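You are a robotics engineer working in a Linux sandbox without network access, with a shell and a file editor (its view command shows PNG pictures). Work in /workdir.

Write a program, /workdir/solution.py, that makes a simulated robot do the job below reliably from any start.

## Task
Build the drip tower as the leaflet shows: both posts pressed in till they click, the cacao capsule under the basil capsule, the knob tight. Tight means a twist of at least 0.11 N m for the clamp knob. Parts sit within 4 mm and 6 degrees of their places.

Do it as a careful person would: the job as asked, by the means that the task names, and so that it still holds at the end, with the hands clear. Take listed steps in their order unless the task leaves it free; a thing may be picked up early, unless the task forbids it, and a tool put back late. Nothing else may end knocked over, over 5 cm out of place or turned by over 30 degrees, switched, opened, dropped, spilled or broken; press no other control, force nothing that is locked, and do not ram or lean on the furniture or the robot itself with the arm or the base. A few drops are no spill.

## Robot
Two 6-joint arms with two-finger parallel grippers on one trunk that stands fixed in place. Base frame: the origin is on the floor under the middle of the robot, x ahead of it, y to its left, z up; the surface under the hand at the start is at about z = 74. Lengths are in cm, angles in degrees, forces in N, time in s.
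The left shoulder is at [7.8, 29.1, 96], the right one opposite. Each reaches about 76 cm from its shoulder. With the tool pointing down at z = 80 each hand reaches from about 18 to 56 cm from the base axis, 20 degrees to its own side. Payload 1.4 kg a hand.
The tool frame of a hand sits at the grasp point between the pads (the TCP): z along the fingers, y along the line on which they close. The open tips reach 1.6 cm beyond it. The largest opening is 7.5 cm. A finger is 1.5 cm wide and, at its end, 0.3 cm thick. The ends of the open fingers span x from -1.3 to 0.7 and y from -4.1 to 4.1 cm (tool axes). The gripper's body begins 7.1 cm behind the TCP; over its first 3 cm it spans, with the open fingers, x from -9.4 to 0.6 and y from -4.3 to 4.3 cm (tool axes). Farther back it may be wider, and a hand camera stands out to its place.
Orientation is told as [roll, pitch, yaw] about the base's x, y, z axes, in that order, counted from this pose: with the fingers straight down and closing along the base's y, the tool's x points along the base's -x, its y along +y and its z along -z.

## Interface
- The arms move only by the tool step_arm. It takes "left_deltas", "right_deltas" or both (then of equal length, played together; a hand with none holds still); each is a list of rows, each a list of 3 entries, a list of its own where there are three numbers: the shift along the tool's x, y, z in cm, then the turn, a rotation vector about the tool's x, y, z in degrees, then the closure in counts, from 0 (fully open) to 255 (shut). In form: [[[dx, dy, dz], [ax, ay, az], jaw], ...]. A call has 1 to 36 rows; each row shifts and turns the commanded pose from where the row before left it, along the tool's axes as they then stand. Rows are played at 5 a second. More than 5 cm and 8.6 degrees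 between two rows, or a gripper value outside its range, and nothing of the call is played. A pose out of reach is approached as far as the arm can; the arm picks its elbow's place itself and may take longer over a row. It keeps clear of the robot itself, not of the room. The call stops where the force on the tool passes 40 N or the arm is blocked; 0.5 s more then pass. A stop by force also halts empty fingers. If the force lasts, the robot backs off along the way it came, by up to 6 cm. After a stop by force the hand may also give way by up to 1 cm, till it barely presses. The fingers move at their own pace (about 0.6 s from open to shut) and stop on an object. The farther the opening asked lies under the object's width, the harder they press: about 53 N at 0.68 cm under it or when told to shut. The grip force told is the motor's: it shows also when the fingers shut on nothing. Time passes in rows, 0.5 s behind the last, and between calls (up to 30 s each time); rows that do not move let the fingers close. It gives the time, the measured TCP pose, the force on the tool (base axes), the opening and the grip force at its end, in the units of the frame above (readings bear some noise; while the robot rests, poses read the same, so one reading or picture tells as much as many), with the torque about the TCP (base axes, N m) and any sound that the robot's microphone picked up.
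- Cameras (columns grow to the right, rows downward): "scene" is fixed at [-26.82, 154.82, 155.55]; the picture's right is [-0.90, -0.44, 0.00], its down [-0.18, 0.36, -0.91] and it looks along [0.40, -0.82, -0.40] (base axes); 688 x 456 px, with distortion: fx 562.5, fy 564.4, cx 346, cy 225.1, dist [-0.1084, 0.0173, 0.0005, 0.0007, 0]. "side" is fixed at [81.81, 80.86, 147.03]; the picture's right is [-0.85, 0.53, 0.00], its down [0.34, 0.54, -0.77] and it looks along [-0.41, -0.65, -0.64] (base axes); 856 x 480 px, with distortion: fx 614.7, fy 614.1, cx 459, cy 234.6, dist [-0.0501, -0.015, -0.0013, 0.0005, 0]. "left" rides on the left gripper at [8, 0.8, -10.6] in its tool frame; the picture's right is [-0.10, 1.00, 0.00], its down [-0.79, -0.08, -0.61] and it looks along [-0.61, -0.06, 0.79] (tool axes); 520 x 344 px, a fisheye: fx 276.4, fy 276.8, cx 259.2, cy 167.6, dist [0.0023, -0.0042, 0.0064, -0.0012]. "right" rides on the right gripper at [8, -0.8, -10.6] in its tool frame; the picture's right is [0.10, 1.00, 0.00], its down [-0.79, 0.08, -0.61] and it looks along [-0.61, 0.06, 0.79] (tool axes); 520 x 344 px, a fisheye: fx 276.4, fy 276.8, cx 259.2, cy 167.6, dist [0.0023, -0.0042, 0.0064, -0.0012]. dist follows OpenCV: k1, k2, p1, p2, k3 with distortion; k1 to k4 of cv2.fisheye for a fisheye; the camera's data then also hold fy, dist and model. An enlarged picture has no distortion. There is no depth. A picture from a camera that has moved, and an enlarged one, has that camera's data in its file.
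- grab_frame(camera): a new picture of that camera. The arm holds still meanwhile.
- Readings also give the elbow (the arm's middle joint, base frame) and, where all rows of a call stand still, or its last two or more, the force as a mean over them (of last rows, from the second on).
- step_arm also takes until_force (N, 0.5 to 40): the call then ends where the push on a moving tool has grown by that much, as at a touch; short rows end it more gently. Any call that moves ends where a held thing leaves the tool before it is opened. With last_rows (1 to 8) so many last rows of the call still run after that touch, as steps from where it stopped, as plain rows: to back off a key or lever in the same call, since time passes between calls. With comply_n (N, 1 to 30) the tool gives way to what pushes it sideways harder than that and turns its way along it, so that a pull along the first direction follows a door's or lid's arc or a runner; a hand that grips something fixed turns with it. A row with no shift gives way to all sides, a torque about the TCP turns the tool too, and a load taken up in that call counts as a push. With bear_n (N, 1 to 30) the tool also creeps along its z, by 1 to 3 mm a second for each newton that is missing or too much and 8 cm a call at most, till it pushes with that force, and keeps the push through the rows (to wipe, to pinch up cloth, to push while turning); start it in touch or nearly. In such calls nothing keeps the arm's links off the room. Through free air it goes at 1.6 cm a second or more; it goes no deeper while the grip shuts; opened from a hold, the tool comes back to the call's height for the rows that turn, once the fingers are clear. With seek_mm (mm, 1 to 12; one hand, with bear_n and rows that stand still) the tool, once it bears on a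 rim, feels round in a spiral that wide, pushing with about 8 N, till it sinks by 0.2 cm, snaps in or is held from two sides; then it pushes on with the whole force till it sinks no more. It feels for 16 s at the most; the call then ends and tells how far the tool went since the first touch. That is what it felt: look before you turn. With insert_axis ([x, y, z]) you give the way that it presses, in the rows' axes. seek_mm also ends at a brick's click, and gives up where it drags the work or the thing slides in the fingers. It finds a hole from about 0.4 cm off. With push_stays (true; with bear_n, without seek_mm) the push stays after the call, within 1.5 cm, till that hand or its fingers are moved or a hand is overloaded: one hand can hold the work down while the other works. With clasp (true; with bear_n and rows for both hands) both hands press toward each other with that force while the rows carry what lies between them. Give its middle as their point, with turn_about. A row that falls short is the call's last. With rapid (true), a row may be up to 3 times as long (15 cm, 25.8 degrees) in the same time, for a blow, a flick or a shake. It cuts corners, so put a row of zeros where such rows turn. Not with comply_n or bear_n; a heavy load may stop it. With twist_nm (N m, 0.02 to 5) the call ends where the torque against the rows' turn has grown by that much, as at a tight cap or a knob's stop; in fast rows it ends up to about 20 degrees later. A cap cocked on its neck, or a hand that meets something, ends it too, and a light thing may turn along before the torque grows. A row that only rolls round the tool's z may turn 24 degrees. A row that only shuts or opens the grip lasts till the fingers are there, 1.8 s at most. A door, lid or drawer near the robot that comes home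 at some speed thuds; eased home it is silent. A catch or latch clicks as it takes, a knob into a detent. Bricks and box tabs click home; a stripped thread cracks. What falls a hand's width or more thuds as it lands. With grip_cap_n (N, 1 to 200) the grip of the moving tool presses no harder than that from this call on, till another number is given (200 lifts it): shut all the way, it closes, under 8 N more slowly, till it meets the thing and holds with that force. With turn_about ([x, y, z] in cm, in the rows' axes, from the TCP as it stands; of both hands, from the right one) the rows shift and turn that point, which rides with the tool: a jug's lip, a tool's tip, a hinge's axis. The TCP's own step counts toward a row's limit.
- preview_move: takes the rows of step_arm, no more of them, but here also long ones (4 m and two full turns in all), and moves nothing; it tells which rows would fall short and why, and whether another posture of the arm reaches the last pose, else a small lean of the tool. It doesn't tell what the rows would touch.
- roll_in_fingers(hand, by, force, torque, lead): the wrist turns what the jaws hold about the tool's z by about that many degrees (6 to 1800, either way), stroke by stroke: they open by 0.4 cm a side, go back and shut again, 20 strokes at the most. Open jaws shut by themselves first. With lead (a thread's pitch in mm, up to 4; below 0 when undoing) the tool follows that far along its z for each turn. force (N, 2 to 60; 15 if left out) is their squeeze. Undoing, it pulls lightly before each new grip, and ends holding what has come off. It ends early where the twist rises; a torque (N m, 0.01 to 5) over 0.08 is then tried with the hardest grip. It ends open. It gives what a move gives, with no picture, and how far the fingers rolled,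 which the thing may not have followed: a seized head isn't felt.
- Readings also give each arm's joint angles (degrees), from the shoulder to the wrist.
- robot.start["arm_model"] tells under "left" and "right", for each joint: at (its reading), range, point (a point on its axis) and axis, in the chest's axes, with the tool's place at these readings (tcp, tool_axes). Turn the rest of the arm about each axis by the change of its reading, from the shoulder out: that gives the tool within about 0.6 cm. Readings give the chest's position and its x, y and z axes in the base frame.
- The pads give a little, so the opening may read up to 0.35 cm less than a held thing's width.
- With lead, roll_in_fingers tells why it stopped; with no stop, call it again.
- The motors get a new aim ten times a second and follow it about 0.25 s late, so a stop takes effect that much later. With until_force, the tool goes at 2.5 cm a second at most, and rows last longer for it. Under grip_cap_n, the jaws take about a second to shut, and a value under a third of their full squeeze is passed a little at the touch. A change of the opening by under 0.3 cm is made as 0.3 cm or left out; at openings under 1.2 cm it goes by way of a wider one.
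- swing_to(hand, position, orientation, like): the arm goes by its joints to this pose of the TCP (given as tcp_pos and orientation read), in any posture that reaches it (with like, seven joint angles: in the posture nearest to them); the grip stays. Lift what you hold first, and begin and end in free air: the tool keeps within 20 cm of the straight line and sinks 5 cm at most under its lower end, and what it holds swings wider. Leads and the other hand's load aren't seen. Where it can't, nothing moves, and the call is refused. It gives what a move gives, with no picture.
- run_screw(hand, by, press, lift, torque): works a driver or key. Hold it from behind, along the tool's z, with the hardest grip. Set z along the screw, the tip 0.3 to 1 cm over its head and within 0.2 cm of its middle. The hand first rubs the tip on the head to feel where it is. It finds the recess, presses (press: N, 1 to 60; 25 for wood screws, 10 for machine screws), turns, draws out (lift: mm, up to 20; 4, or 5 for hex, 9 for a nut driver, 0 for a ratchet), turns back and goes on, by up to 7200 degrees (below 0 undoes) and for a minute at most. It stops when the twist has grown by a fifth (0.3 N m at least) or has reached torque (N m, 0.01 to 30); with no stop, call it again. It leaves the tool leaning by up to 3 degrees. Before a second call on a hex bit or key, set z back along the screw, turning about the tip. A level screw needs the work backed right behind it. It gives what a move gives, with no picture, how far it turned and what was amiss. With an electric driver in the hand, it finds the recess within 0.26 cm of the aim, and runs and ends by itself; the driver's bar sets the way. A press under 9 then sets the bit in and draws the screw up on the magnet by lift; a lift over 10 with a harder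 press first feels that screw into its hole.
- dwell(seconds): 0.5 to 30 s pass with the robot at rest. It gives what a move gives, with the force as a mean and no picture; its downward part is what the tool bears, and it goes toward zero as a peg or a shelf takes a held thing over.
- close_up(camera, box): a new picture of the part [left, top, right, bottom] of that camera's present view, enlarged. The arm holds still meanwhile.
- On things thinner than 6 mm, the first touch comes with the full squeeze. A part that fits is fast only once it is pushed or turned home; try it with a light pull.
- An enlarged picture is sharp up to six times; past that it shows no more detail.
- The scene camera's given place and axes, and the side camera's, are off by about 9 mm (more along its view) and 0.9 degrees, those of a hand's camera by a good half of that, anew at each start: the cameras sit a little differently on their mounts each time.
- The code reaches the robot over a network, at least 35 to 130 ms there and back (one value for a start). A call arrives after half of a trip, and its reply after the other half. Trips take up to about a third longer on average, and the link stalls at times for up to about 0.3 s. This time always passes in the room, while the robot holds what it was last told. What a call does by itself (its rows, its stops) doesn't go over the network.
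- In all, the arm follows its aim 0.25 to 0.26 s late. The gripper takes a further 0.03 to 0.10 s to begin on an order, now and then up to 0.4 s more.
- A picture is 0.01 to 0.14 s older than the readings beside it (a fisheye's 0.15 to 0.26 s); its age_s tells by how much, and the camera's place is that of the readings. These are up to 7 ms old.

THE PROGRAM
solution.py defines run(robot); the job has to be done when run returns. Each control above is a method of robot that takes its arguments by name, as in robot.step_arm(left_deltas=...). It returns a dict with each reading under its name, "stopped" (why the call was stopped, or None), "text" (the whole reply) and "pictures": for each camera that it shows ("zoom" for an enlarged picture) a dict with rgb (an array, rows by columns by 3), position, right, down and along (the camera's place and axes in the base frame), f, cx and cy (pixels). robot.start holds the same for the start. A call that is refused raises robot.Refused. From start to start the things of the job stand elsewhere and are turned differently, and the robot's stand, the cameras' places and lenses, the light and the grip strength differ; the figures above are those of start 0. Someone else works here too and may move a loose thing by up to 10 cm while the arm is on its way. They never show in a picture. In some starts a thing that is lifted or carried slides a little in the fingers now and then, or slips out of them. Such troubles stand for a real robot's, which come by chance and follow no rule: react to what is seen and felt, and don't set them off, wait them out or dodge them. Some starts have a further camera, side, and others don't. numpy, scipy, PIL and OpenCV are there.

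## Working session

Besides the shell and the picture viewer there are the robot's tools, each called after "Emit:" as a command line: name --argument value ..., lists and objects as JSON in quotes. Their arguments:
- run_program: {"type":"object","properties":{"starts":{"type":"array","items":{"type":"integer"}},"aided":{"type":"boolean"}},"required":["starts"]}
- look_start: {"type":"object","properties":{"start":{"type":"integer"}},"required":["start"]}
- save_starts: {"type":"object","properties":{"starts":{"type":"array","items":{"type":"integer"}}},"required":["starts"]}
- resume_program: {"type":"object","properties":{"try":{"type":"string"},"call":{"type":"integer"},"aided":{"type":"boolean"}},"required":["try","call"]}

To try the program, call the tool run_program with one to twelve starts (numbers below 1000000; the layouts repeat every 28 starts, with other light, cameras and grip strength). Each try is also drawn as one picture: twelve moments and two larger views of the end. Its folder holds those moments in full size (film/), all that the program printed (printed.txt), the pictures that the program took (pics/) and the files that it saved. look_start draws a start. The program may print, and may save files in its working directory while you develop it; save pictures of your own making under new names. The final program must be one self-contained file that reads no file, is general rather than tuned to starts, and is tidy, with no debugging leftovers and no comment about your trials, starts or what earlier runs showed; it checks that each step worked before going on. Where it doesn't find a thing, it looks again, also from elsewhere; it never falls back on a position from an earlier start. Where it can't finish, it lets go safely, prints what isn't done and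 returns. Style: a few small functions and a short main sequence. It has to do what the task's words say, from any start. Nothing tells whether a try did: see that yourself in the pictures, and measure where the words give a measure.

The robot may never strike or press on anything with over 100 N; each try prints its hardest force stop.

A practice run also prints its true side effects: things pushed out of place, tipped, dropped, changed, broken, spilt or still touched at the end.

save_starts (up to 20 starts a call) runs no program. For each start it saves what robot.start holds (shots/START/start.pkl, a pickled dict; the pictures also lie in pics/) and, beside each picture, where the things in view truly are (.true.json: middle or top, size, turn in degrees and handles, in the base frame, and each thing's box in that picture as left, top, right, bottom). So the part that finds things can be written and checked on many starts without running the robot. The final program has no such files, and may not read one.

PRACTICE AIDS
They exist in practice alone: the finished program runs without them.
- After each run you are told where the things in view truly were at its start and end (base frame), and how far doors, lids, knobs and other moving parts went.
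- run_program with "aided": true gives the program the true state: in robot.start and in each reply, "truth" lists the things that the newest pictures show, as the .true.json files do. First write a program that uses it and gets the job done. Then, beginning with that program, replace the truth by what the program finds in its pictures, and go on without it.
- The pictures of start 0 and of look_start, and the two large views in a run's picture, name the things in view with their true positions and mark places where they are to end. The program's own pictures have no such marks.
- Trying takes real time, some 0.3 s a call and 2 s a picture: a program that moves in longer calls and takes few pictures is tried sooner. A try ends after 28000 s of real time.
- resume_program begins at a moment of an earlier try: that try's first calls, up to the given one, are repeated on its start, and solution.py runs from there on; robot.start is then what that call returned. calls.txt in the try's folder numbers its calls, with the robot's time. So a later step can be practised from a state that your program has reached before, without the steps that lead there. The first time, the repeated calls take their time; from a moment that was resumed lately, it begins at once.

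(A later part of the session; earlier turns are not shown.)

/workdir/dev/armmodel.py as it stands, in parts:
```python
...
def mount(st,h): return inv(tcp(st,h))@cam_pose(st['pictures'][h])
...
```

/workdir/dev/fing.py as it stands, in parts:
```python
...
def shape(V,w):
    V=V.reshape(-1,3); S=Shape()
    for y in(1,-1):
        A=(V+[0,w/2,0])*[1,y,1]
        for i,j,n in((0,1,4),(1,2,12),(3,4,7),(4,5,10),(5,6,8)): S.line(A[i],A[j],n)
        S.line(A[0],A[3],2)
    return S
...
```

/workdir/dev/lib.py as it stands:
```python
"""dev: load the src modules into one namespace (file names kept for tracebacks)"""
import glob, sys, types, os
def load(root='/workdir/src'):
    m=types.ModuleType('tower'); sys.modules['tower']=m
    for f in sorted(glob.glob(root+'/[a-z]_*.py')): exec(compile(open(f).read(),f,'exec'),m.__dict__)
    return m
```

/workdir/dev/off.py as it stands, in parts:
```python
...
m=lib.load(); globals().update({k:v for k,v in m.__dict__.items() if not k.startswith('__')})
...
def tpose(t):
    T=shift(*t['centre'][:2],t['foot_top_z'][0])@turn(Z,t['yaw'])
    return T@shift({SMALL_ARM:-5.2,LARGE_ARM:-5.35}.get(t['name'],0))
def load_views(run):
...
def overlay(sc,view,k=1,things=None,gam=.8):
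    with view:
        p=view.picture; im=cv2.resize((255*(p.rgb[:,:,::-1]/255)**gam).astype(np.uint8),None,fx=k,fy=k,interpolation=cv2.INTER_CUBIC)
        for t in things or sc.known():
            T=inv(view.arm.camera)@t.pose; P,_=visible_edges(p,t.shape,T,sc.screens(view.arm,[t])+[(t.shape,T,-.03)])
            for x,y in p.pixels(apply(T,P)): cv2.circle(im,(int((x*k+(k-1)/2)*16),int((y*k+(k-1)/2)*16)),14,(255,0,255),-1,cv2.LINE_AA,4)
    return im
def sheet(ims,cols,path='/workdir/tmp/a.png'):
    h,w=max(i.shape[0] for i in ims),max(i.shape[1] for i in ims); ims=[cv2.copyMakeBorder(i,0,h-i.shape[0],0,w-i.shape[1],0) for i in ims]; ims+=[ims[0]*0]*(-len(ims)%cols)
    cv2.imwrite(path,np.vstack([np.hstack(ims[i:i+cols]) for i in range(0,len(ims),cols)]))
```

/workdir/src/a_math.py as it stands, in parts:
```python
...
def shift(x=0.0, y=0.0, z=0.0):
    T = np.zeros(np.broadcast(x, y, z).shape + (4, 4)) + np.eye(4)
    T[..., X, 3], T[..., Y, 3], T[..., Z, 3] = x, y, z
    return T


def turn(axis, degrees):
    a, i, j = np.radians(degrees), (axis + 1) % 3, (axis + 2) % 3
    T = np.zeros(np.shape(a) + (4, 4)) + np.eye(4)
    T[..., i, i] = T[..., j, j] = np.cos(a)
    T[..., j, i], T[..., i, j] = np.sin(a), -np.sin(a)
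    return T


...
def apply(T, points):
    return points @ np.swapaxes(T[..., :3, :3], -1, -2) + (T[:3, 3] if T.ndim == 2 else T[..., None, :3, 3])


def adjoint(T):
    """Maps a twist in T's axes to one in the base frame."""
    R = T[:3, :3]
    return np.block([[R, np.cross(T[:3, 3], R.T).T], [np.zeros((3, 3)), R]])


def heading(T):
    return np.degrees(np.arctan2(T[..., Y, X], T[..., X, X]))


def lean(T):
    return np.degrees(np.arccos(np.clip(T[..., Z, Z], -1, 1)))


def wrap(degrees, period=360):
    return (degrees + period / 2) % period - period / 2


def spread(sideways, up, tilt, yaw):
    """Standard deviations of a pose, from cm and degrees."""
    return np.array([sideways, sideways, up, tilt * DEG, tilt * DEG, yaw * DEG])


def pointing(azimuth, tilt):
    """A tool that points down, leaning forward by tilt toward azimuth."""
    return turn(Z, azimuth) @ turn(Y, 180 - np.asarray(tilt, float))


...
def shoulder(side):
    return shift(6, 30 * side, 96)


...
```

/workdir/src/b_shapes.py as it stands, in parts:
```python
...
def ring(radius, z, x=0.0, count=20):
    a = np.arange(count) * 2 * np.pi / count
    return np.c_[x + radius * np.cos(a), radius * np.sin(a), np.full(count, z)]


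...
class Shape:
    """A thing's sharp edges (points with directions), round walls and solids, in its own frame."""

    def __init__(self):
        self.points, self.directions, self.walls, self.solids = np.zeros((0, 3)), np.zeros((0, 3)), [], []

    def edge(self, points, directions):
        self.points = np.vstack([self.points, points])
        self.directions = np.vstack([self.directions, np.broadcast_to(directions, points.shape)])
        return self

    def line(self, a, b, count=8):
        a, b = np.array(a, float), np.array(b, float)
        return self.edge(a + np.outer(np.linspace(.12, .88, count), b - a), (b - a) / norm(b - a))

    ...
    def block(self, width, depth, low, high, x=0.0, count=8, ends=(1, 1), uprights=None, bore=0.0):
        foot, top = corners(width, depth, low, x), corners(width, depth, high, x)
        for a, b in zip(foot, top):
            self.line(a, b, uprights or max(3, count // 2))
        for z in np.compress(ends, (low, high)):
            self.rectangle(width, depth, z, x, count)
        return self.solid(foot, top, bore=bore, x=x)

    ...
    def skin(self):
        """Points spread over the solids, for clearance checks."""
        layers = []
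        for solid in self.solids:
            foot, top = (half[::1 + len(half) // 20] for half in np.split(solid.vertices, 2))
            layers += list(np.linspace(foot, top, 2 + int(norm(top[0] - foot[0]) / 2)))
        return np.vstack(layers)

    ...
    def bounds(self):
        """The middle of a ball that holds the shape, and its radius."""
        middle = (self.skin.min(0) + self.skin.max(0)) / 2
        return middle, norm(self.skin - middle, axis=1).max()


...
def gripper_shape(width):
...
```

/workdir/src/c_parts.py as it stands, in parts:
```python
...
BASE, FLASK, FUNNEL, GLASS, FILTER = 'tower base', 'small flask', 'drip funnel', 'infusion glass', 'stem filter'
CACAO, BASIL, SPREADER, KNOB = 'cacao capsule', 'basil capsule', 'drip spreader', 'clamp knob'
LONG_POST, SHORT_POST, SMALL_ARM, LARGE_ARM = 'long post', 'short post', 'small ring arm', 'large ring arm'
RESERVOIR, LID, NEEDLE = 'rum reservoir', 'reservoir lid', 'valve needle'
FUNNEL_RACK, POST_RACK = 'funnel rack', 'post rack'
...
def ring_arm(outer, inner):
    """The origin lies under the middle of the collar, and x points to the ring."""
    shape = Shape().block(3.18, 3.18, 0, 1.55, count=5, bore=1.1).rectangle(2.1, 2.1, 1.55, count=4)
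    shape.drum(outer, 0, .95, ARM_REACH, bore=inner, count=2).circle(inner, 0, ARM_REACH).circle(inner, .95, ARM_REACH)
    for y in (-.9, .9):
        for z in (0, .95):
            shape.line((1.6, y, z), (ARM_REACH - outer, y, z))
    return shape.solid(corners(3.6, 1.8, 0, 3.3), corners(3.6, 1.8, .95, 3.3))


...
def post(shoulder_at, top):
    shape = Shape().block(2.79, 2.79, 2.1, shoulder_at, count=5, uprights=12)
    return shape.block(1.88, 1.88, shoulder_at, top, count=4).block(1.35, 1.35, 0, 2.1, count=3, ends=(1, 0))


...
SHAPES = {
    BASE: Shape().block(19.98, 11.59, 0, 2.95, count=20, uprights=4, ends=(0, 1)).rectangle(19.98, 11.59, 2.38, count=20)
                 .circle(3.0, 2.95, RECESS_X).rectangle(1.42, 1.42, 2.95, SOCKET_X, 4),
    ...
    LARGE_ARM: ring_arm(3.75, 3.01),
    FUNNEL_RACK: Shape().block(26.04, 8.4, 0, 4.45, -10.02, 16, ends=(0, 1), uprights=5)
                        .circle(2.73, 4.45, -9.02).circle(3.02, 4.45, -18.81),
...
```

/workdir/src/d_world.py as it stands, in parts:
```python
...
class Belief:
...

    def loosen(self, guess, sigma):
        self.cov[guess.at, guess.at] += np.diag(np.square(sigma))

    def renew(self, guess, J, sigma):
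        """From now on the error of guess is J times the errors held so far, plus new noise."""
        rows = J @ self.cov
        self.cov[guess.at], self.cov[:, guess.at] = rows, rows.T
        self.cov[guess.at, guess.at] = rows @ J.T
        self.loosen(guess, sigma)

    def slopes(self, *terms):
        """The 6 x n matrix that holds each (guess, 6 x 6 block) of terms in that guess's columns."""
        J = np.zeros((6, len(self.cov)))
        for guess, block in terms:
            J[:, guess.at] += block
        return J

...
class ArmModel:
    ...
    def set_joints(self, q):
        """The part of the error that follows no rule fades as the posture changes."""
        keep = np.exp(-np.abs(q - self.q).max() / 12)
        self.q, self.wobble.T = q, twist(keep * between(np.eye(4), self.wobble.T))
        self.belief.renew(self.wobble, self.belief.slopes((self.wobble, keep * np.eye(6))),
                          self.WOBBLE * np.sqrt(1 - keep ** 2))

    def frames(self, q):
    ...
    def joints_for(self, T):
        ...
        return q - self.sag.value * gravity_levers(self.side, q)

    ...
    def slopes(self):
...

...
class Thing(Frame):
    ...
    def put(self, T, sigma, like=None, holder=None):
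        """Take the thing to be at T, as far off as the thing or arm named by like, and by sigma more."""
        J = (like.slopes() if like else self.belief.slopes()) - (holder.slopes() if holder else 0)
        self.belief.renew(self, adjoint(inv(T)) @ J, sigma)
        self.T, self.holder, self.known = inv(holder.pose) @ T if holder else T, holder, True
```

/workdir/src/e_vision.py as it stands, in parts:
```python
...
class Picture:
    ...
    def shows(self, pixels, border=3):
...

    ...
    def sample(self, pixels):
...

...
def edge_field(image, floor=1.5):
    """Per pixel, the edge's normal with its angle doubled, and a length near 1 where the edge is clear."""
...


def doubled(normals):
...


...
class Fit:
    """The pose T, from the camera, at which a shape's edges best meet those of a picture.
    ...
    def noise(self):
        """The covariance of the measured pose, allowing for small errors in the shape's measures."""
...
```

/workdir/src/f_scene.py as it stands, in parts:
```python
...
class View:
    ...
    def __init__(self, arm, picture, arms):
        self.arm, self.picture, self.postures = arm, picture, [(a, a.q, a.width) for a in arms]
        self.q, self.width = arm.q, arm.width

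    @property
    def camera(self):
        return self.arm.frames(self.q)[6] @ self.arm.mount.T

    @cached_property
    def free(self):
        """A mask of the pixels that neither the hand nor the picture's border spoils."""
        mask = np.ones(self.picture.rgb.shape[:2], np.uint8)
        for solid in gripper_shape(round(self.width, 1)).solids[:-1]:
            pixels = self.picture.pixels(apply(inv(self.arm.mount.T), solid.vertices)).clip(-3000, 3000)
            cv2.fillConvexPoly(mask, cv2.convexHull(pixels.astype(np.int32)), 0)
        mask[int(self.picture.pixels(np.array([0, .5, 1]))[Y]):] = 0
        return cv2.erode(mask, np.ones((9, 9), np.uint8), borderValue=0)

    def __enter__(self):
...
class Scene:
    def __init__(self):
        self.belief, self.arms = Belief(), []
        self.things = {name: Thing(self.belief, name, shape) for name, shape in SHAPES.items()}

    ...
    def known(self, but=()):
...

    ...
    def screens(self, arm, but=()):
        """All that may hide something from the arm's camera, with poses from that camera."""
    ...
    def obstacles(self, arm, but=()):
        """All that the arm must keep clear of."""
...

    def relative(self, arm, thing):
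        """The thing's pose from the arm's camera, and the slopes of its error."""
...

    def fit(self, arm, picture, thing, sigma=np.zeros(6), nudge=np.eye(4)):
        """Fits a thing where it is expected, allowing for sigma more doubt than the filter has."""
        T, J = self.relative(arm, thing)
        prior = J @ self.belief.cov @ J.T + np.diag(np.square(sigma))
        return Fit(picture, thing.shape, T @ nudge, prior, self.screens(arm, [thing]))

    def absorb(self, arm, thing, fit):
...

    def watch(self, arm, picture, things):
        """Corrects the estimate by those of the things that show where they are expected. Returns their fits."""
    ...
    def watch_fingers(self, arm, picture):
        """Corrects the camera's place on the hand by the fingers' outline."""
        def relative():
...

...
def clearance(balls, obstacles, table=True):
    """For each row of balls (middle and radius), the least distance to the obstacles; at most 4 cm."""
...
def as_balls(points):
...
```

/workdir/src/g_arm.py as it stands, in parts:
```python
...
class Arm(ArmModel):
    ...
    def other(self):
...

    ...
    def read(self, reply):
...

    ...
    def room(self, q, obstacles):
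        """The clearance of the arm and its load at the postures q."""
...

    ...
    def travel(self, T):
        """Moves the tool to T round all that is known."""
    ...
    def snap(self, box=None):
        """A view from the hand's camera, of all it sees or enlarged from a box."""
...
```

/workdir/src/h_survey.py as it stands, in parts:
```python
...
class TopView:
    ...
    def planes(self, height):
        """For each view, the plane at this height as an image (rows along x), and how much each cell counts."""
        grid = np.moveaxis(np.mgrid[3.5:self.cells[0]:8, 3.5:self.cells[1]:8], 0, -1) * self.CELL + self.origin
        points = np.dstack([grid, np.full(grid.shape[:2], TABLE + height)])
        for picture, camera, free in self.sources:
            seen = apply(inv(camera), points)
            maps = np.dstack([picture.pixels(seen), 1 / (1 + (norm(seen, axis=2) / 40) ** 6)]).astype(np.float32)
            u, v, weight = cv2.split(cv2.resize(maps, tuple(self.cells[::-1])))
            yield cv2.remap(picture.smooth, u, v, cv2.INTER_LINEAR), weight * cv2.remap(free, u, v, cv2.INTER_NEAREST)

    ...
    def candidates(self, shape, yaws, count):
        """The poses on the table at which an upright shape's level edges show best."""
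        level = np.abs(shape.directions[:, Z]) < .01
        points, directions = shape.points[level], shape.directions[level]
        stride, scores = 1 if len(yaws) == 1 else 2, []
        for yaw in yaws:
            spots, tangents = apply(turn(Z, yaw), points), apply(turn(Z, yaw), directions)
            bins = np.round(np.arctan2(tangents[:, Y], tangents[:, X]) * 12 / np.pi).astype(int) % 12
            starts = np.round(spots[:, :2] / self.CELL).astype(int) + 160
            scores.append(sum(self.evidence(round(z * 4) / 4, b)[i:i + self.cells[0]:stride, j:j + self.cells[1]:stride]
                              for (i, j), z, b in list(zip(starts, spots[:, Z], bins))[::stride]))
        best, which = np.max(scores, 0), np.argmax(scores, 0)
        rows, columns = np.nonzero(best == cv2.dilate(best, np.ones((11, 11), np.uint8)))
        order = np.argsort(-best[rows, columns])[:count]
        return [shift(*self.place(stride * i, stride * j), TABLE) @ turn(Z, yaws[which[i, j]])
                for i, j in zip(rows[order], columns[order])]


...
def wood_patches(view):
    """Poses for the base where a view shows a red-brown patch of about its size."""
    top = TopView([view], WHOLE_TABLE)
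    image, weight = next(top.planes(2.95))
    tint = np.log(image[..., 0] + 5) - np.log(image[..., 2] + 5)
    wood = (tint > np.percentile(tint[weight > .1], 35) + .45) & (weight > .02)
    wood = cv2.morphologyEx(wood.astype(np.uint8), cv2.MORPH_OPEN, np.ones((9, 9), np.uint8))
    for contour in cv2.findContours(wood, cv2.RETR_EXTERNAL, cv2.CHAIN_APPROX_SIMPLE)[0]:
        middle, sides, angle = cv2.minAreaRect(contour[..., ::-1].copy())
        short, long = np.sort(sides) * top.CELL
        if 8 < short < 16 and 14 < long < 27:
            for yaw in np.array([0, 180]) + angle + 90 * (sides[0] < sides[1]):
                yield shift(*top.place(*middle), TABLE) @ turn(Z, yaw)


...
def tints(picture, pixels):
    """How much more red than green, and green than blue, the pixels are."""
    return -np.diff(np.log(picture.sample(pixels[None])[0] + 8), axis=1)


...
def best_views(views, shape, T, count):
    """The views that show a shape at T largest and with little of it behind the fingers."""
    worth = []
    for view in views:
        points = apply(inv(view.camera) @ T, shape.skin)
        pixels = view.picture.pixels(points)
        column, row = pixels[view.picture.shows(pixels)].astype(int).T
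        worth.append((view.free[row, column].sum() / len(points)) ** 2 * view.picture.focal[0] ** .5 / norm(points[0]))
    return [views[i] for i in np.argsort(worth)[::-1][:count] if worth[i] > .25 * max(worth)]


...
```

View /workdir/tmp/a.png

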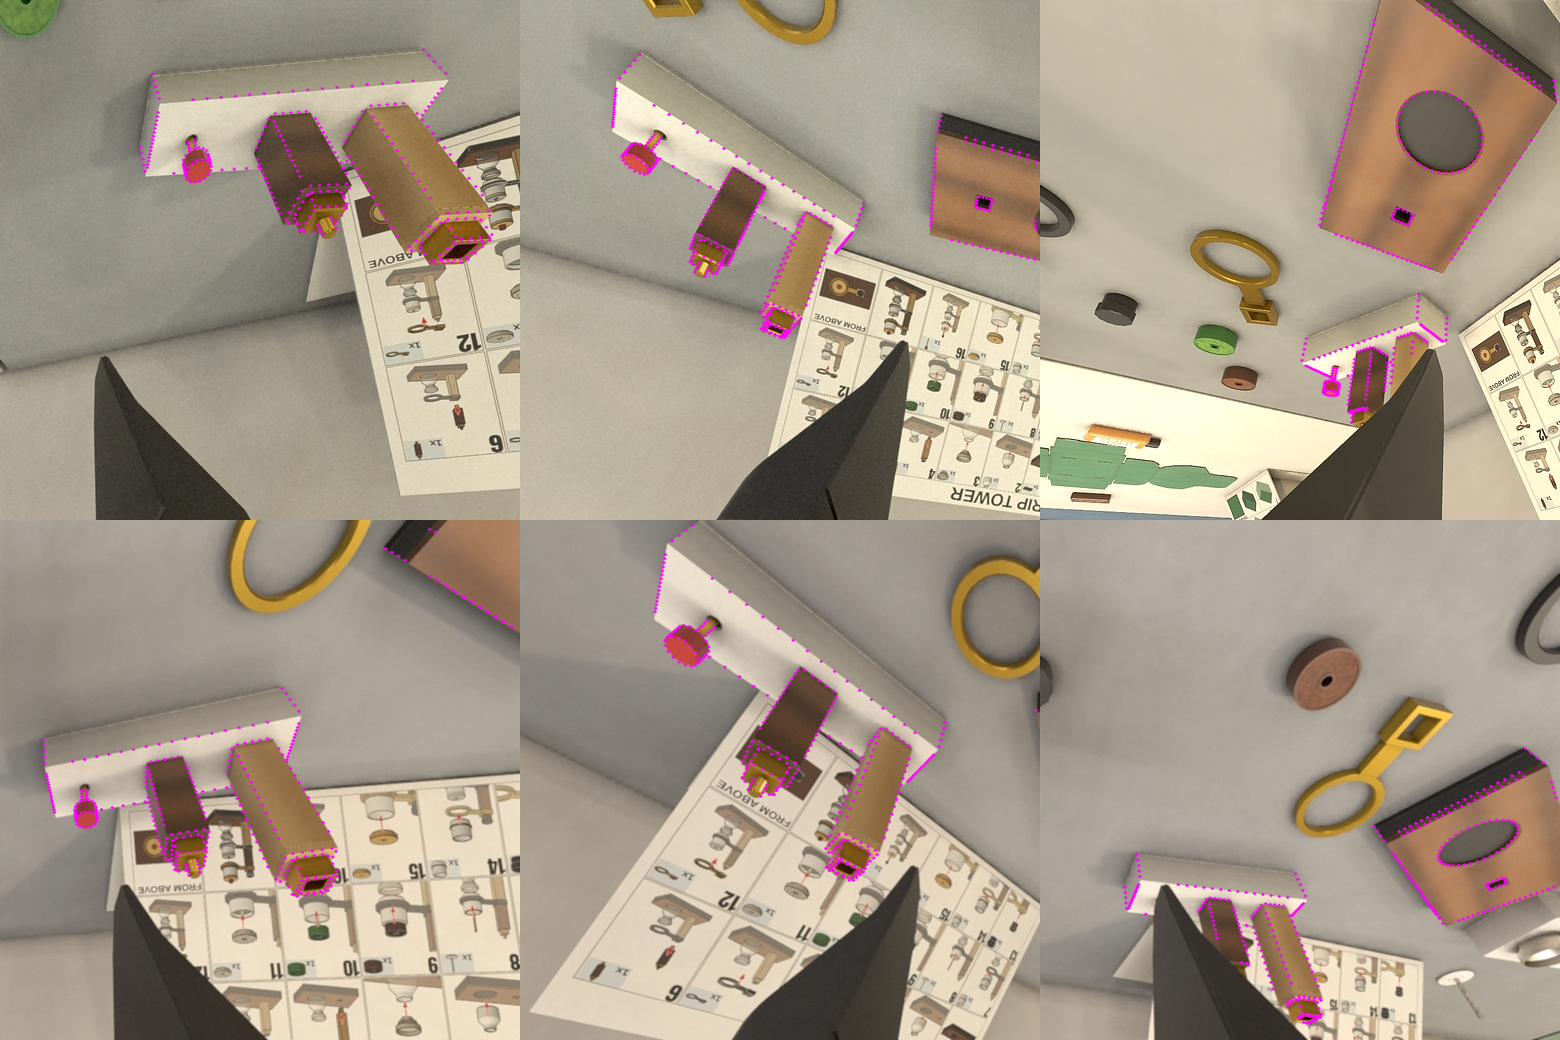

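```bash
cd /workdir/src; python3 - <<'E'
import re
s=open('d_world.py').read()
s=s.replace('''    def loosen(self, guess, sigma):
        self.cov[guess.at, guess.at] += np.diag(np.square(sigma))
''','''    def loosen(self, guess, sigma):
        self.cov[guess.at, guess.at] += np.diag(np.square(sigma))

    def shake(self, things, T, sigma):
        """The things may have moved together, by sigma in level axes at the origin of T."""
        J = np.zeros((len(self.cov), 6))
        for thing in things:
            J[thing.at] = adjoint(inv(thing.pose) @ shift(*T[:3, 3])) * sigma
        self.cov += J @ J.T
''')
s=s.replace('''    def renew(self, guess, J, sigma):
        """From now on the error of guess is J times the errors held so far, plus new noise."""
        rows = J @ self.cov
        self.cov[guess.at], self.cov[:, guess.at] = rows, rows.T
        self.cov[guess.at, guess.at] = rows @ J.T
        self.loosen(guess, sigma)
''','''    def renew(self, guess, J):
        """From now on the error of guess is J times the errors held so far."""
        rows = J @ self.cov
        self.cov[guess.at], self.cov[:, guess.at] = rows, rows.T
        self.cov[guess.at, guess.at] = rows @ J.T
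''')
s=s.replace('''        self.belief.renew(self.wobble, self.belief.slopes((self.wobble, keep * np.eye(6))),
                          self.WOBBLE * np.sqrt(1 - keep ** 2))
''','''        self.belief.renew(self.wobble, self.belief.slopes((self.wobble, keep * np.eye(6))))
        self.belief.loosen(self.wobble, self.WOBBLE * np.sqrt(1 - keep ** 2))
''')
s=s.replace('''        self.belief.renew(self, adjoint(inv(T)) @ J, sigma)
        self.T, self.holder, self.known = inv(holder.pose) @ T if holder else T, holder, True
''','''        self.belief.renew(self, adjoint(inv(T)) @ J)
        self.T, self.holder, self.known = inv(holder.pose) @ T if holder else T, holder, True
        self.shake(sigma)

    def shake(self, sigma):
        self.belief.shake([self], shift(*self.middle), sigma)
''')
open('d_world.py','w').write(s)
s=open('f_scene.py').read()
s=s.replace('''    def fit(self, arm, picture, thing, sigma=np.zeros(6), nudge=np.eye(4)):
        """Fits a thing where it is expected, allowing for sigma more doubt than the filter has."""
        T, J = self.relative(arm, thing)
        prior = J @ self.belief.cov @ J.T + np.diag(np.square(sigma))
        return Fit(picture, thing.shape, T @ nudge, prior, self.screens(arm, [thing]))
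''','''    def fit(self, arm, picture, thing):
        T, J = self.relative(arm, thing)
        return Fit(picture, thing.shape, T, J @ self.belief.cov @ J.T, self.screens(arm, [thing]))
''')
s=s.replace('''        mask = np.ones(self.picture.rgb.shape[:2], np.uint8)
        for solid in gripper_shape(round(self.width, 1)).solids[:-1]:
            pixels = self.picture.pixels(apply(inv(self.arm.mount.T), solid.vertices)).clip(-3000, 3000)
            cv2.fillConvexPoly(mask, cv2.convexHull(pixels.astype(np.int32)), 0)
        mask[int(self.picture.pixels(np.array([0, .5, 1]))[Y]):] = 0
        return cv2.erode(mask, np.ones((9, 9), np.uint8), borderValue=0)
''','''        mask = self.picture.mask(gripper_shape(round(self.width, 1)).solids[:-1], inv(self.arm.mount.T))
        mask[int(self.picture.pixels(np.array([0, .5, 1]))[Y]):] = 0
        return mask
''')
open('f_scene.py','w').write(s)
s=open('e_vision.py').read()
s=s.replace('''    @cached_property
    def half(self):''','''    def mask(self, solids, T):
        """An image that is 0 on and near the border and the solids at pose T, and 1 elsewhere."""
        mask = np.ones(self.size[::-1], np.uint8)
        for solid in solids:
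            points = apply(T, solid.vertices)
            if points[:, Z].min() > 0:
                cv2.fillConvexPoly(mask, cv2.convexHull(self.pixels(points).clip(-3000, 3000).astype(np.int32)), 0)
        return cv2.erode(mask, np.ones((9, 9), np.uint8), borderValue=0)

    @cached_property
    def half(self):''')
open('e_vision.py','w').write(s)
E
cat > h_find.py <<'E'


# ---------------------------------------------------------------- finding the things

SURVEY = [  # swing from the shoulder (outward), distance from it, height, the tool's turn beyond the swing, its tilt
    (28, 26, 96, 10, -4), (-5, 23, 94, -25, -10), (-45, 28, 96, 15, -3), (-48, 40, 100, 25, 8), (-30, 47, 100, -15, 18),
    (-22, 36, 101, 0, 14), (-8, 46, 99, 22, 15), (8, 36, 100, -15, 12), (20, 44, 100, -5, 16)]
UPPER_HALVES = (30, 0, 280, 230), (240, 0, 490, 230)
WHOLE_TABLE = (16, -64), (88, 72)
RACKED = {FUNNEL_RACK: {FUNNEL: shift(z=3.6)},
          POST_RACK: {LONG_POST: shift(-6.5, 0, 2.45), SHORT_POST: shift(z=2.45), NEEDLE: shift(6.55, 0, .5)}}
USUAL_SCORE = {FLASK: .76, GLASS: .82, RESERVOIR: .8, LID: .88, SPREADER: .9, KNOB: .9}
TINTS = {  # a ring on the part, and the range of its tint there, beyond the table's
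    CACAO: (ring(1.3, 2.1), (.15, -1), (2, 2)), BASIL: (ring(1.3, 2.1), (-2, .3), (-.1, 2)),
    RESERVOIR: (ring(3.1, 3.2), (-1, .25), (2, 2)), GLASS: (ring(2.8, 3.4), (-1, -1), (2, .4))}


class TopView:
    """What several views show of level planes over a region of the table, with the known things left out."""
    CELL, BORDER = .2, 120

    def __init__(self, views, region, known=()):
        self.origin = np.array(region[0], float)
        self.cells = (np.subtract(region[1], region[0]) / self.CELL / 8).astype(int) * 8
        self.sources, self.fields = [], {}
        for view in views:
            masks = [view.picture.mask(thing.shape.solids, inv(view.camera) @ thing.pose) for thing in known]
            self.sources.append((view.picture, view.camera, np.min([view.free] + masks, 0)))

    def place(self, row, column):
        return self.origin + self.CELL * np.array([row, column])

    def planes(self, height):
        """For each view, the plane at this height as an image (rows along x), and how much each cell counts."""
        grid = np.moveaxis(np.mgrid[3.5:self.cells[0]:8, 3.5:self.cells[1]:8], 0, -1) * self.CELL + self.origin
        points = np.dstack([grid, np.full(grid.shape[:2], TABLE + height)])
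        for picture, camera, free in self.sources:
            seen = apply(inv(camera), points)
            maps = np.dstack([picture.pixels(seen), 1 / (1 + (norm(seen, axis=2) / 40) ** 6)]).astype(np.float32)
            u, v, weight = cv2.split(cv2.resize(maps, tuple(self.cells[::-1])))
            yield cv2.remap(picture.smooth, u, v, cv2.INTER_LINEAR), weight * cv2.remap(free, u, v, cv2.INTER_NEAREST)

    def field(self, height):
        """The two layers of the views' mean edge field in the plane at this height, with an empty border."""
        if height not in self.fields:
            total, weights = 0, .15
            for image, weight in self.planes(height):
                total, weights = total + edge_field(image) * weight[..., None], weights + weight
            field = cv2.GaussianBlur(total / weights[..., None], (0, 0), .8)
            self.fields[height] = [np.pad(layer, self.BORDER) for layer in cv2.split(field)]
        return self.fields[height]

    def candidates(self, shape, count):
        """The poses on the table at which an upright shape's level edges show best."""
        level = np.abs(shape.directions[:, Z]) < .01
        yaws, stride = (np.arange(0, 360, 5), 2) if shape.symmetry < 4 else ([0], 1)
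        points, directions, scores = shape.points[level][::stride], shape.directions[level][::stride], []
        for yaw in yaws:
            spots, tangents, score = apply(turn(Z, yaw), points), apply(turn(Z, yaw), directions), 0
            starts = np.round(spots[:, :2] / self.CELL).astype(int) + self.BORDER
            for (i, j), z, (a, b) in zip(starts, spots[:, Z], doubled(tangents)):
                window = np.s_[i:i + self.cells[0]:stride, j:j + self.cells[1]:stride]
                score = score + a * self.field(round(z * 4) / 4)[0][window] - b * self.field(round(z * 4) / 4)[1][window]
            scores.append(score)
        which = np.argmax(scores, 0)
        return [shift(*self.place(stride * i, stride * j), TABLE) @ turn(Z, yaws[which[i, j]])
                for i, j in peaks(np.max(scores, 0), 11, count)]

    def busy_spots(self, count):
        """The places with the most edges that are not just one straight line."""
        total, weights = 0, .15
        for image, weight in self.planes(1.5):
            field = edge_field(image, 3) * weight[..., None]
            layers = cv2.GaussianBlur(np.dstack([field, norm(field, axis=2)]), (0, 0), 12)
            total, weights = total + layers[..., 2] - norm(layers[..., :2], axis=2), weights + cv2.blur(weight, (31, 31))
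        return [self.place(i, j) for i, j in peaks(total / weights, 31, count)]


def peaks(image, size, count):
    rows, columns = np.nonzero(image == cv2.dilate(image, np.ones((size, size), np.uint8)))
    order = np.argsort(-image[rows, columns])[:count]
    return zip(rows[order], columns[order])


def survey(arm):
    """Views of the arm's side of the table: from each free place a whole picture and two enlarged ones."""
    views = []
    for swing, distance, height, extra, tilt in SURVEY:
        place = shoulder(arm.side) @ turn(Z, swing * arm.side) @ shift(distance, 0, height - 96)
        T = place @ pointing(extra * arm.side, tilt)
        if arm.room(arm.joints_for(T), arm.scene.obstacles(arm)) > 3:
            arm.travel(T)
            views += [arm.snap(box) for box in (None, *UPPER_HALVES)]
    arm.travel(arm.home)
    return views


def wood_patches(view):
    """Poses for the base where a view shows a red-brown patch of about its size."""
    top = TopView([view], WHOLE_TABLE)
    image, weight = next(top.planes(2.95))
    tint = np.log(image[..., 0] + 5) - np.log(image[..., 2] + 5)
    wood = (tint > np.percentile(tint[weight > .1], 35) + .45) & (weight > .02)
    wood = cv2.morphologyEx(wood.astype(np.uint8), cv2.MORPH_OPEN, np.ones((9, 9), np.uint8))
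    for contour in cv2.findContours(wood, cv2.RETR_EXTERNAL, cv2.CHAIN_APPROX_SIMPLE)[0]:
        middle, sides, angle = cv2.minAreaRect(contour[..., ::-1].copy())
        short, long = np.sort(sides) * top.CELL
        if 8 < short < 16 and 14 < long < 27:
            for yaw in np.array([0, 180]) + angle + 90 * (sides[0] < sides[1]):
                yield shift(*top.place(*middle), TABLE) @ turn(Z, yaw)


def find_base(scene, views):
    """Looks for the base with one arm that is not calibrated yet."""
    base, fits = scene[BASE], []
    for view in views:
        for T in wood_patches(view):
            with view:
                guess, prior = inv(view.arm.camera) @ T, np.diag(spread(1.2, 2, 4, 4) ** 2)
                fit = Fit(view.picture, base.shape, guess, prior, scene.screens(view.arm, [base]))
            if fit.score > .65 and fit.count > 100 and (not base.known or abs(wrap(heading(T) - heading(base.T))) < 45):
                fits.append((fit.score ** 3 * fit.count, fit, view, T))
    if fits:
        _, fit, view, T = max(fits, key=lambda entry: entry[0])
        with view:
            if not base.known:
                base.put(T, spread(20, 0, 0, 30))
            scene.absorb(view.arm, base, fit)


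def review(scene, views, things):
    """Corrects the estimate by the things in each of the views. Returns the things' mean score."""
    fits = []
    for view in views:
        with view:
            fits += scene.watch(view.arm, view.picture, things).values()
    return mean_score(fits)


def mean_score(fits):
    return sum(fit.score * fit.count for fit in fits) / (1 + sum(fit.count for fit in fits if fit.count >= 10))


def tints(picture, pixels):
    """How much more red than green, and green than blue, the pixels are."""
    return -np.diff(np.log(picture.sample(pixels[None])[0] + 8), axis=1)


def table_tint(views):
    points = np.moveaxis(np.mgrid[30:60:2, -45:55:2, TABLE:TABLE + 1], 0, -1).reshape(-1, 3)
    samples = []
    for view in views:
        pixels = view.picture.pixels(apply(inv(view.camera), points))
        samples.append(tints(view.picture, pixels)[view.picture.shows(pixels) & (pixels[:, Y] < 120)])
    return np.median(np.vstack(samples), 0)


def right_colour(views, name, T):
    patch, low, high = TINTS.get(name, (ring(1, 0), -9, 9))
    samples = [tints(v.picture, v.picture.pixels(apply(inv(v.camera) @ T, patch))) - v.arm.grey for v in views]
    tint = np.median(np.vstack(samples), 0)
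    return ((tint > low) & (tint < high)).all() or lean(T) > 45


def best_views(views, shape, T, count):
    """The views that show a shape at T largest and with little of it behind the fingers."""
    worth = []
    for view in views:
        points = apply(inv(view.camera) @ T, shape.skin)
        pixels = view.picture.pixels(points)
        column, row = pixels[view.picture.shows(pixels)].astype(int).T
        worth.append((view.free[row, column].sum() / len(points)) ** 2 * view.picture.focal[0] ** .5 / norm(points[0]))
    return [views[i] for i in np.argsort(worth)[::-1][:count] if worth[i] > .25 * max(worth)]


def suppose(scene, thing, T):
    """Takes a thing to rest on the table at about T; a rack with the parts still missing. Returns them all."""
    thing.put(T, spread(.3, .02, .2, 3) if lean(T) < 3 else spread(.4, .15, 3, 6))
    parts = [scene[name] for name in RACKED.get(thing.name, ()) if not scene[name].known]
    for part in parts:
        part.put(T @ RACKED[thing.name][part.name], spread(.1, .05, 1, 2), like=thing)
    return [thing] + parts


def judge(scene, views, thing, T):
    """How well the views bear out that the thing is at about T; 1 is as well as usual."""
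    views, fits = best_views(views, thing.shape, T, 4), []
    if not views or not right_colour(views, thing.name, T) or overlaps(scene, thing, T):
        return 0
    group = suppose(scene, thing, T)
    for view in views:
        with view:
            fits += [scene.fit(view.arm, view.picture, member) for member in group]
    for member in group:
        member.known = False
    return mean_score(fits) / USUAL_SCORE.get(thing.name, .95)


def overlaps(scene, thing, T):
    middle = apply(T, thing.shape.bounds[0])
    points = np.vstack([apply(T, thing.shape.skin), middle])
    return (clearance(as_balls(points), [(other.shape, other.pose) for other in scene.known([thing])], False) < -.45
            or any(norm((other.middle - middle)[:2]) < 2 for other in scene.known([thing])))


def accept_best(scene, views, guesses, least):
    """Of guesses (thing and pose), takes the convincing ones, best first."""
    scores = [judge(scene, views, thing, T) for thing, T in guesses]
    for i in np.argsort(scores)[::-1]:
        thing, T = guesses[i]
        if scores[i] > least and not thing.known and not overlaps(scene, thing, T):
            review(scene, best_views(views, thing.shape, T, 6), suppose(scene, thing, T))


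def resting_poses(shape):
    """The ways in which a shape can rest other than upright, with its middle over the origin."""
    hull = ConvexHull(shape.skin[:, ::2])
    faces = norm(np.diff(hull.points[hull.simplices], axis=1)[:, 0], axis=1)
    leans = np.degrees(np.arctan2(hull.equations[:, 0], -hull.equations[:, 1]))[faces > 1.2].round()
    for T in turn(Y, np.unique(np.abs(leans[leans != 0]))):
        T = shift(*-apply(T, shape.bounds[0])[:2], -apply(T, shape.skin)[:, Z].min()) @ T
        yield from turn(Z, np.arange(0, 360, 360 if lean(T) > 175 and shape.symmetry >= 4 else 15)) @ T


def fallen_guesses(scene, views, thing, spots):
    """The poses other than upright in which the thing fits best near the spots."""
    fits = []
    for spot in spots:
        for view in best_views(views, thing.shape, shift(*spot, TABLE), 1):
            with view:
                for T in resting_poses(thing.shape):
                    thing.put(shift(*spot, TABLE) @ T, spread(1.2, .1, 2, 7))
                    fit = scene.fit(view.arm, view.picture, thing)
                    fits.append((fit.score * (fit.count > 30), view.arm.camera @ fit.T))
    thing.known = False
    return [(thing, T) for _, T in sorted(fits, key=lambda entry: -entry[0])[:12]]


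def find(scene, views, things, region):
    """Looks for the things in a region of the views: upright first, then in other ways."""
    top = TopView([view for view in views if view.picture.fisheye is not None], region)
    guesses = [(thing, T @ flip) for thing in things for T in top.candidates(thing.shape, 12)
               for flip in turn(Z, [0, 180][:1 + (thing.name == POST_RACK)])]
    accept_best(scene, views, guesses, .87)
    for thing in things:
        if not thing.known:
            spots = TopView([view for view in views if view.picture.fisheye is not None], region, scene.known()).busy_spots(8)
            upright = [guess for guess in guesses if guess[0] is thing]
            accept_best(scene, views, upright + fallen_guesses(scene, views, thing, spots), .78)


def learn_scene(scene, views):
    """Calibrates both arms on the base, and finds all other things."""
    for arm in scene.arms:
        own = [view for view in views if view.arm is arm and view.picture.fisheye is not None]
        for view in own[:2]:
            with view:
                scene.watch_fingers(arm, view.picture)
        find_base(scene, own)
        arm.grey = table_tint(own)
    if scene[BASE].known:
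        review(scene, [view for view in views if view.picture.fisheye is not None] * 2, [scene[BASE]])
        racked = [name for parts in RACKED.values() for name in parts]
        find(scene, views, [t for t in scene.things.values() if not t.known and t.name not in racked], WHOLE_TABLE)
        review(scene, views, scene.known())
E
rm h_survey.py
python3 - <<'E'
s=open('b_shapes.py').read()
s=s.replace('''    def __init__(self):
        self.points, self.directions, self.walls, self.solids = np.zeros((0, 3)), np.zeros((0, 3)), [], []
''','''    def __init__(self, symmetry=24):
        self.points, self.directions, self.walls, self.solids = np.zeros((0, 3)), np.zeros((0, 3)), [], []
        self.symmetry = symmetry
''').replace('''"""A thing's sharp edges (points with directions), round walls and solids, in its own frame."""''','''"""A thing's sharp edges (points with directions), round walls and solids, in its own frame.

    symmetry tells in how many turns about its z it looks the same; 24 stands for a round thing.
    """''')
open('b_shapes.py','w').write(s)
s=open('c_parts.py').read()
s=s.replace("shape = Shape().block(3.18","shape = Shape(1).block(3.18").replace("shape = Shape().block(2.79","shape = Shape(4).block(2.79").replace("BASE: Shape()","BASE: Shape(1)").replace("_RACK: Shape()","_RACK: Shape(1)")
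open('c_parts.py','w').write(s)
E
cd ../dev; cat > t6.py <<'E'
from off import *
for run in sys.argv[1:]:
    sc,whole,enl,tr=load_views('../runs/'+run); t=time.time()
    learn_scene(sc,whole+enl); G=tpose(tr[BASE])@inv(sc[BASE].T)
    out=[]
    for n,th in sc.things.items():
        if n in RACKED: out.append(f'{n[:4]}:{th.known}') if not th.known else 0; continue
        if not th.known: out.append(n+':MISS'); continue
        e=norm((apply(G,th.middle)-tr[n]['centre'])[:2])
        if e>.25 or tr[n]['tilt']>3 or lean(th.T)>3: out.append(f"{n}:{e:.2f} lean {lean(th.T):.0f}/{tr[n]['tilt']}")
    print(run,f'{time.time()-t:.0f}s',*out)
E
(python3 t6.py 011_start5 011_start13 011_start0 &  python3 t6.py  011_start19 012_start14 012_start0; wait)
```

```text
011_start5 36s rum reservoir:0.14 lean 30/27
011_start13 33s rum reservoir:59.06 lean 33/96
011_start0 23s
011_start19 37s rum reservoir:0.07 lean 178/0 drip spreader:0.20 lean 178/0
012_start14 36s infusion glass:0.32 lean 0/0 rum reservoir:0.23 lean 24/27 cacao capsule:0.40 lean 0/0 basil capsule:0.37 lean 0/0 drip spreader:MISS valve needle:0.25 lean 1/2 small ring arm:0.25 lean 0/0
012_start0 26s
```

```bash
cd /workdir/dev; cat > t7.py <<'E'
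from off import *
ims=[]
for run,names in [('011_start13',[RESERVOIR]),('011_start19',[RESERVOIR,SPREADER]),('012_start14',[SPREADER])]:
    sc,whole,enl,tr=load_views('../runs/'+run)
    J=m.judge
    log=[]
    def jj(scene,views,thing,T):
        s=J(scene,views,thing,T); log.append((thing.name,s,T)); return s
    m.judge=jj
    learn_scene(sc,whole+enl); G=tpose(tr[BASE])@inv(sc[BASE].T); m.judge=J
    for n in names:
        c=apply(inv(G),np.array(tr[n]['centre'])); print(run,n,c,tr[n]['tilt'])
        print([(round(float(s),2),int(lean(T)),round(float(norm((apply(T,SHAPES[n].bounds[0])-c)[:2])),1)) for k,s,T in sorted([l for l in log if l[0]==n],key=lambda l:-l[1])[:8]])
        sc[n].known,k=False,sc[n].known
        print(np.array(TopView(whole,WHOLE_TABLE,sc.known()).busy_spots(8)).round().tolist()); sc[n].known=k
        ims+=[overlay(sc,v,1) for v in best_views(enl,SHAPES[n],shift(*c[:2],74),2)]
print([ (int(lean(T))) for T in list(resting_poses(SHAPES[RESERVOIR]))[::24]])
sheet(ims,4)
E
python3 t7.py
```

```text
011_start13 rum reservoir [50.52 29.26 77.3 ] 96
[(0.78, 23, 60.9), (0.74, 173, 60.7), (0.74, 23, 60.6), (0.73, 23, 60.6), (0.7, 23, 60.6), (0.68, 25, 60.6), (0.68, 23, 60.7), (0.68, 23, 60.7)]
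[[34.0, 14.0], [78.0, -21.0], [81.0, -28.0], [75.0, 2.0], [76.0, -6.0], [44.0, 35.0], [40.0, -30.0], [28.0, 55.0]]
011_start19 rum reservoir [68.55 19.52 77.7 ] 0
[(0.87, 178, 0.5), (0.84, 96, 0.6), (0.83, 96, 0.6), (0.75, 76, 13.2), (0.74, 79, 33.8), (0.68, 98, 30.5), (0.66, 100, 12.6), (0.61, 73, 15.8)]
[[76.0, 13.0], [78.0, -18.0], [70.0, 19.0], [25.0, -64.0], [77.0, -10.0], [32.0, -1.0], [43.0, 47.0], [23.0, 60.0]]
011_start19 drip spreader [78.64 31.03 74.8 ] 0
[(0.97, 177, 0.4), (0.75, 178, 19.3), (0.72, 0, 70.6), (0.71, 0, 33.4), (0.71, 0, 46.1), (0.63, 0, 70.6), (0.61, 0, 39.3), (0.6, 0, 39.3)]
[[78.0, -18.0], [76.0, 13.0], [25.0, -64.0], [77.0, -10.0], [32.0, -1.0], [78.0, 31.0], [43.0, 47.0], [23.0, 60.0]]
012_start14 drip spreader [43.18 43.14 74.8 ] 0
[(0.74, 0, 69.4), (0.73, 177, 61.1), (0.73, 177, 39.5), (0.69, 0, 20.8), (0.69, 0, 69.4), (0.67, 178, 67.0), (0.62, 0, 4.3), (0.62, 0, 15.6)]
[[33.0, 8.0], [72.0, -12.0], [71.0, 13.0], [41.0, 39.0], [26.0, -7.0], [86.0, -16.0], [85.0, -11.0], [19.0, 59.0]]
[24, 73, 98, 180]
```

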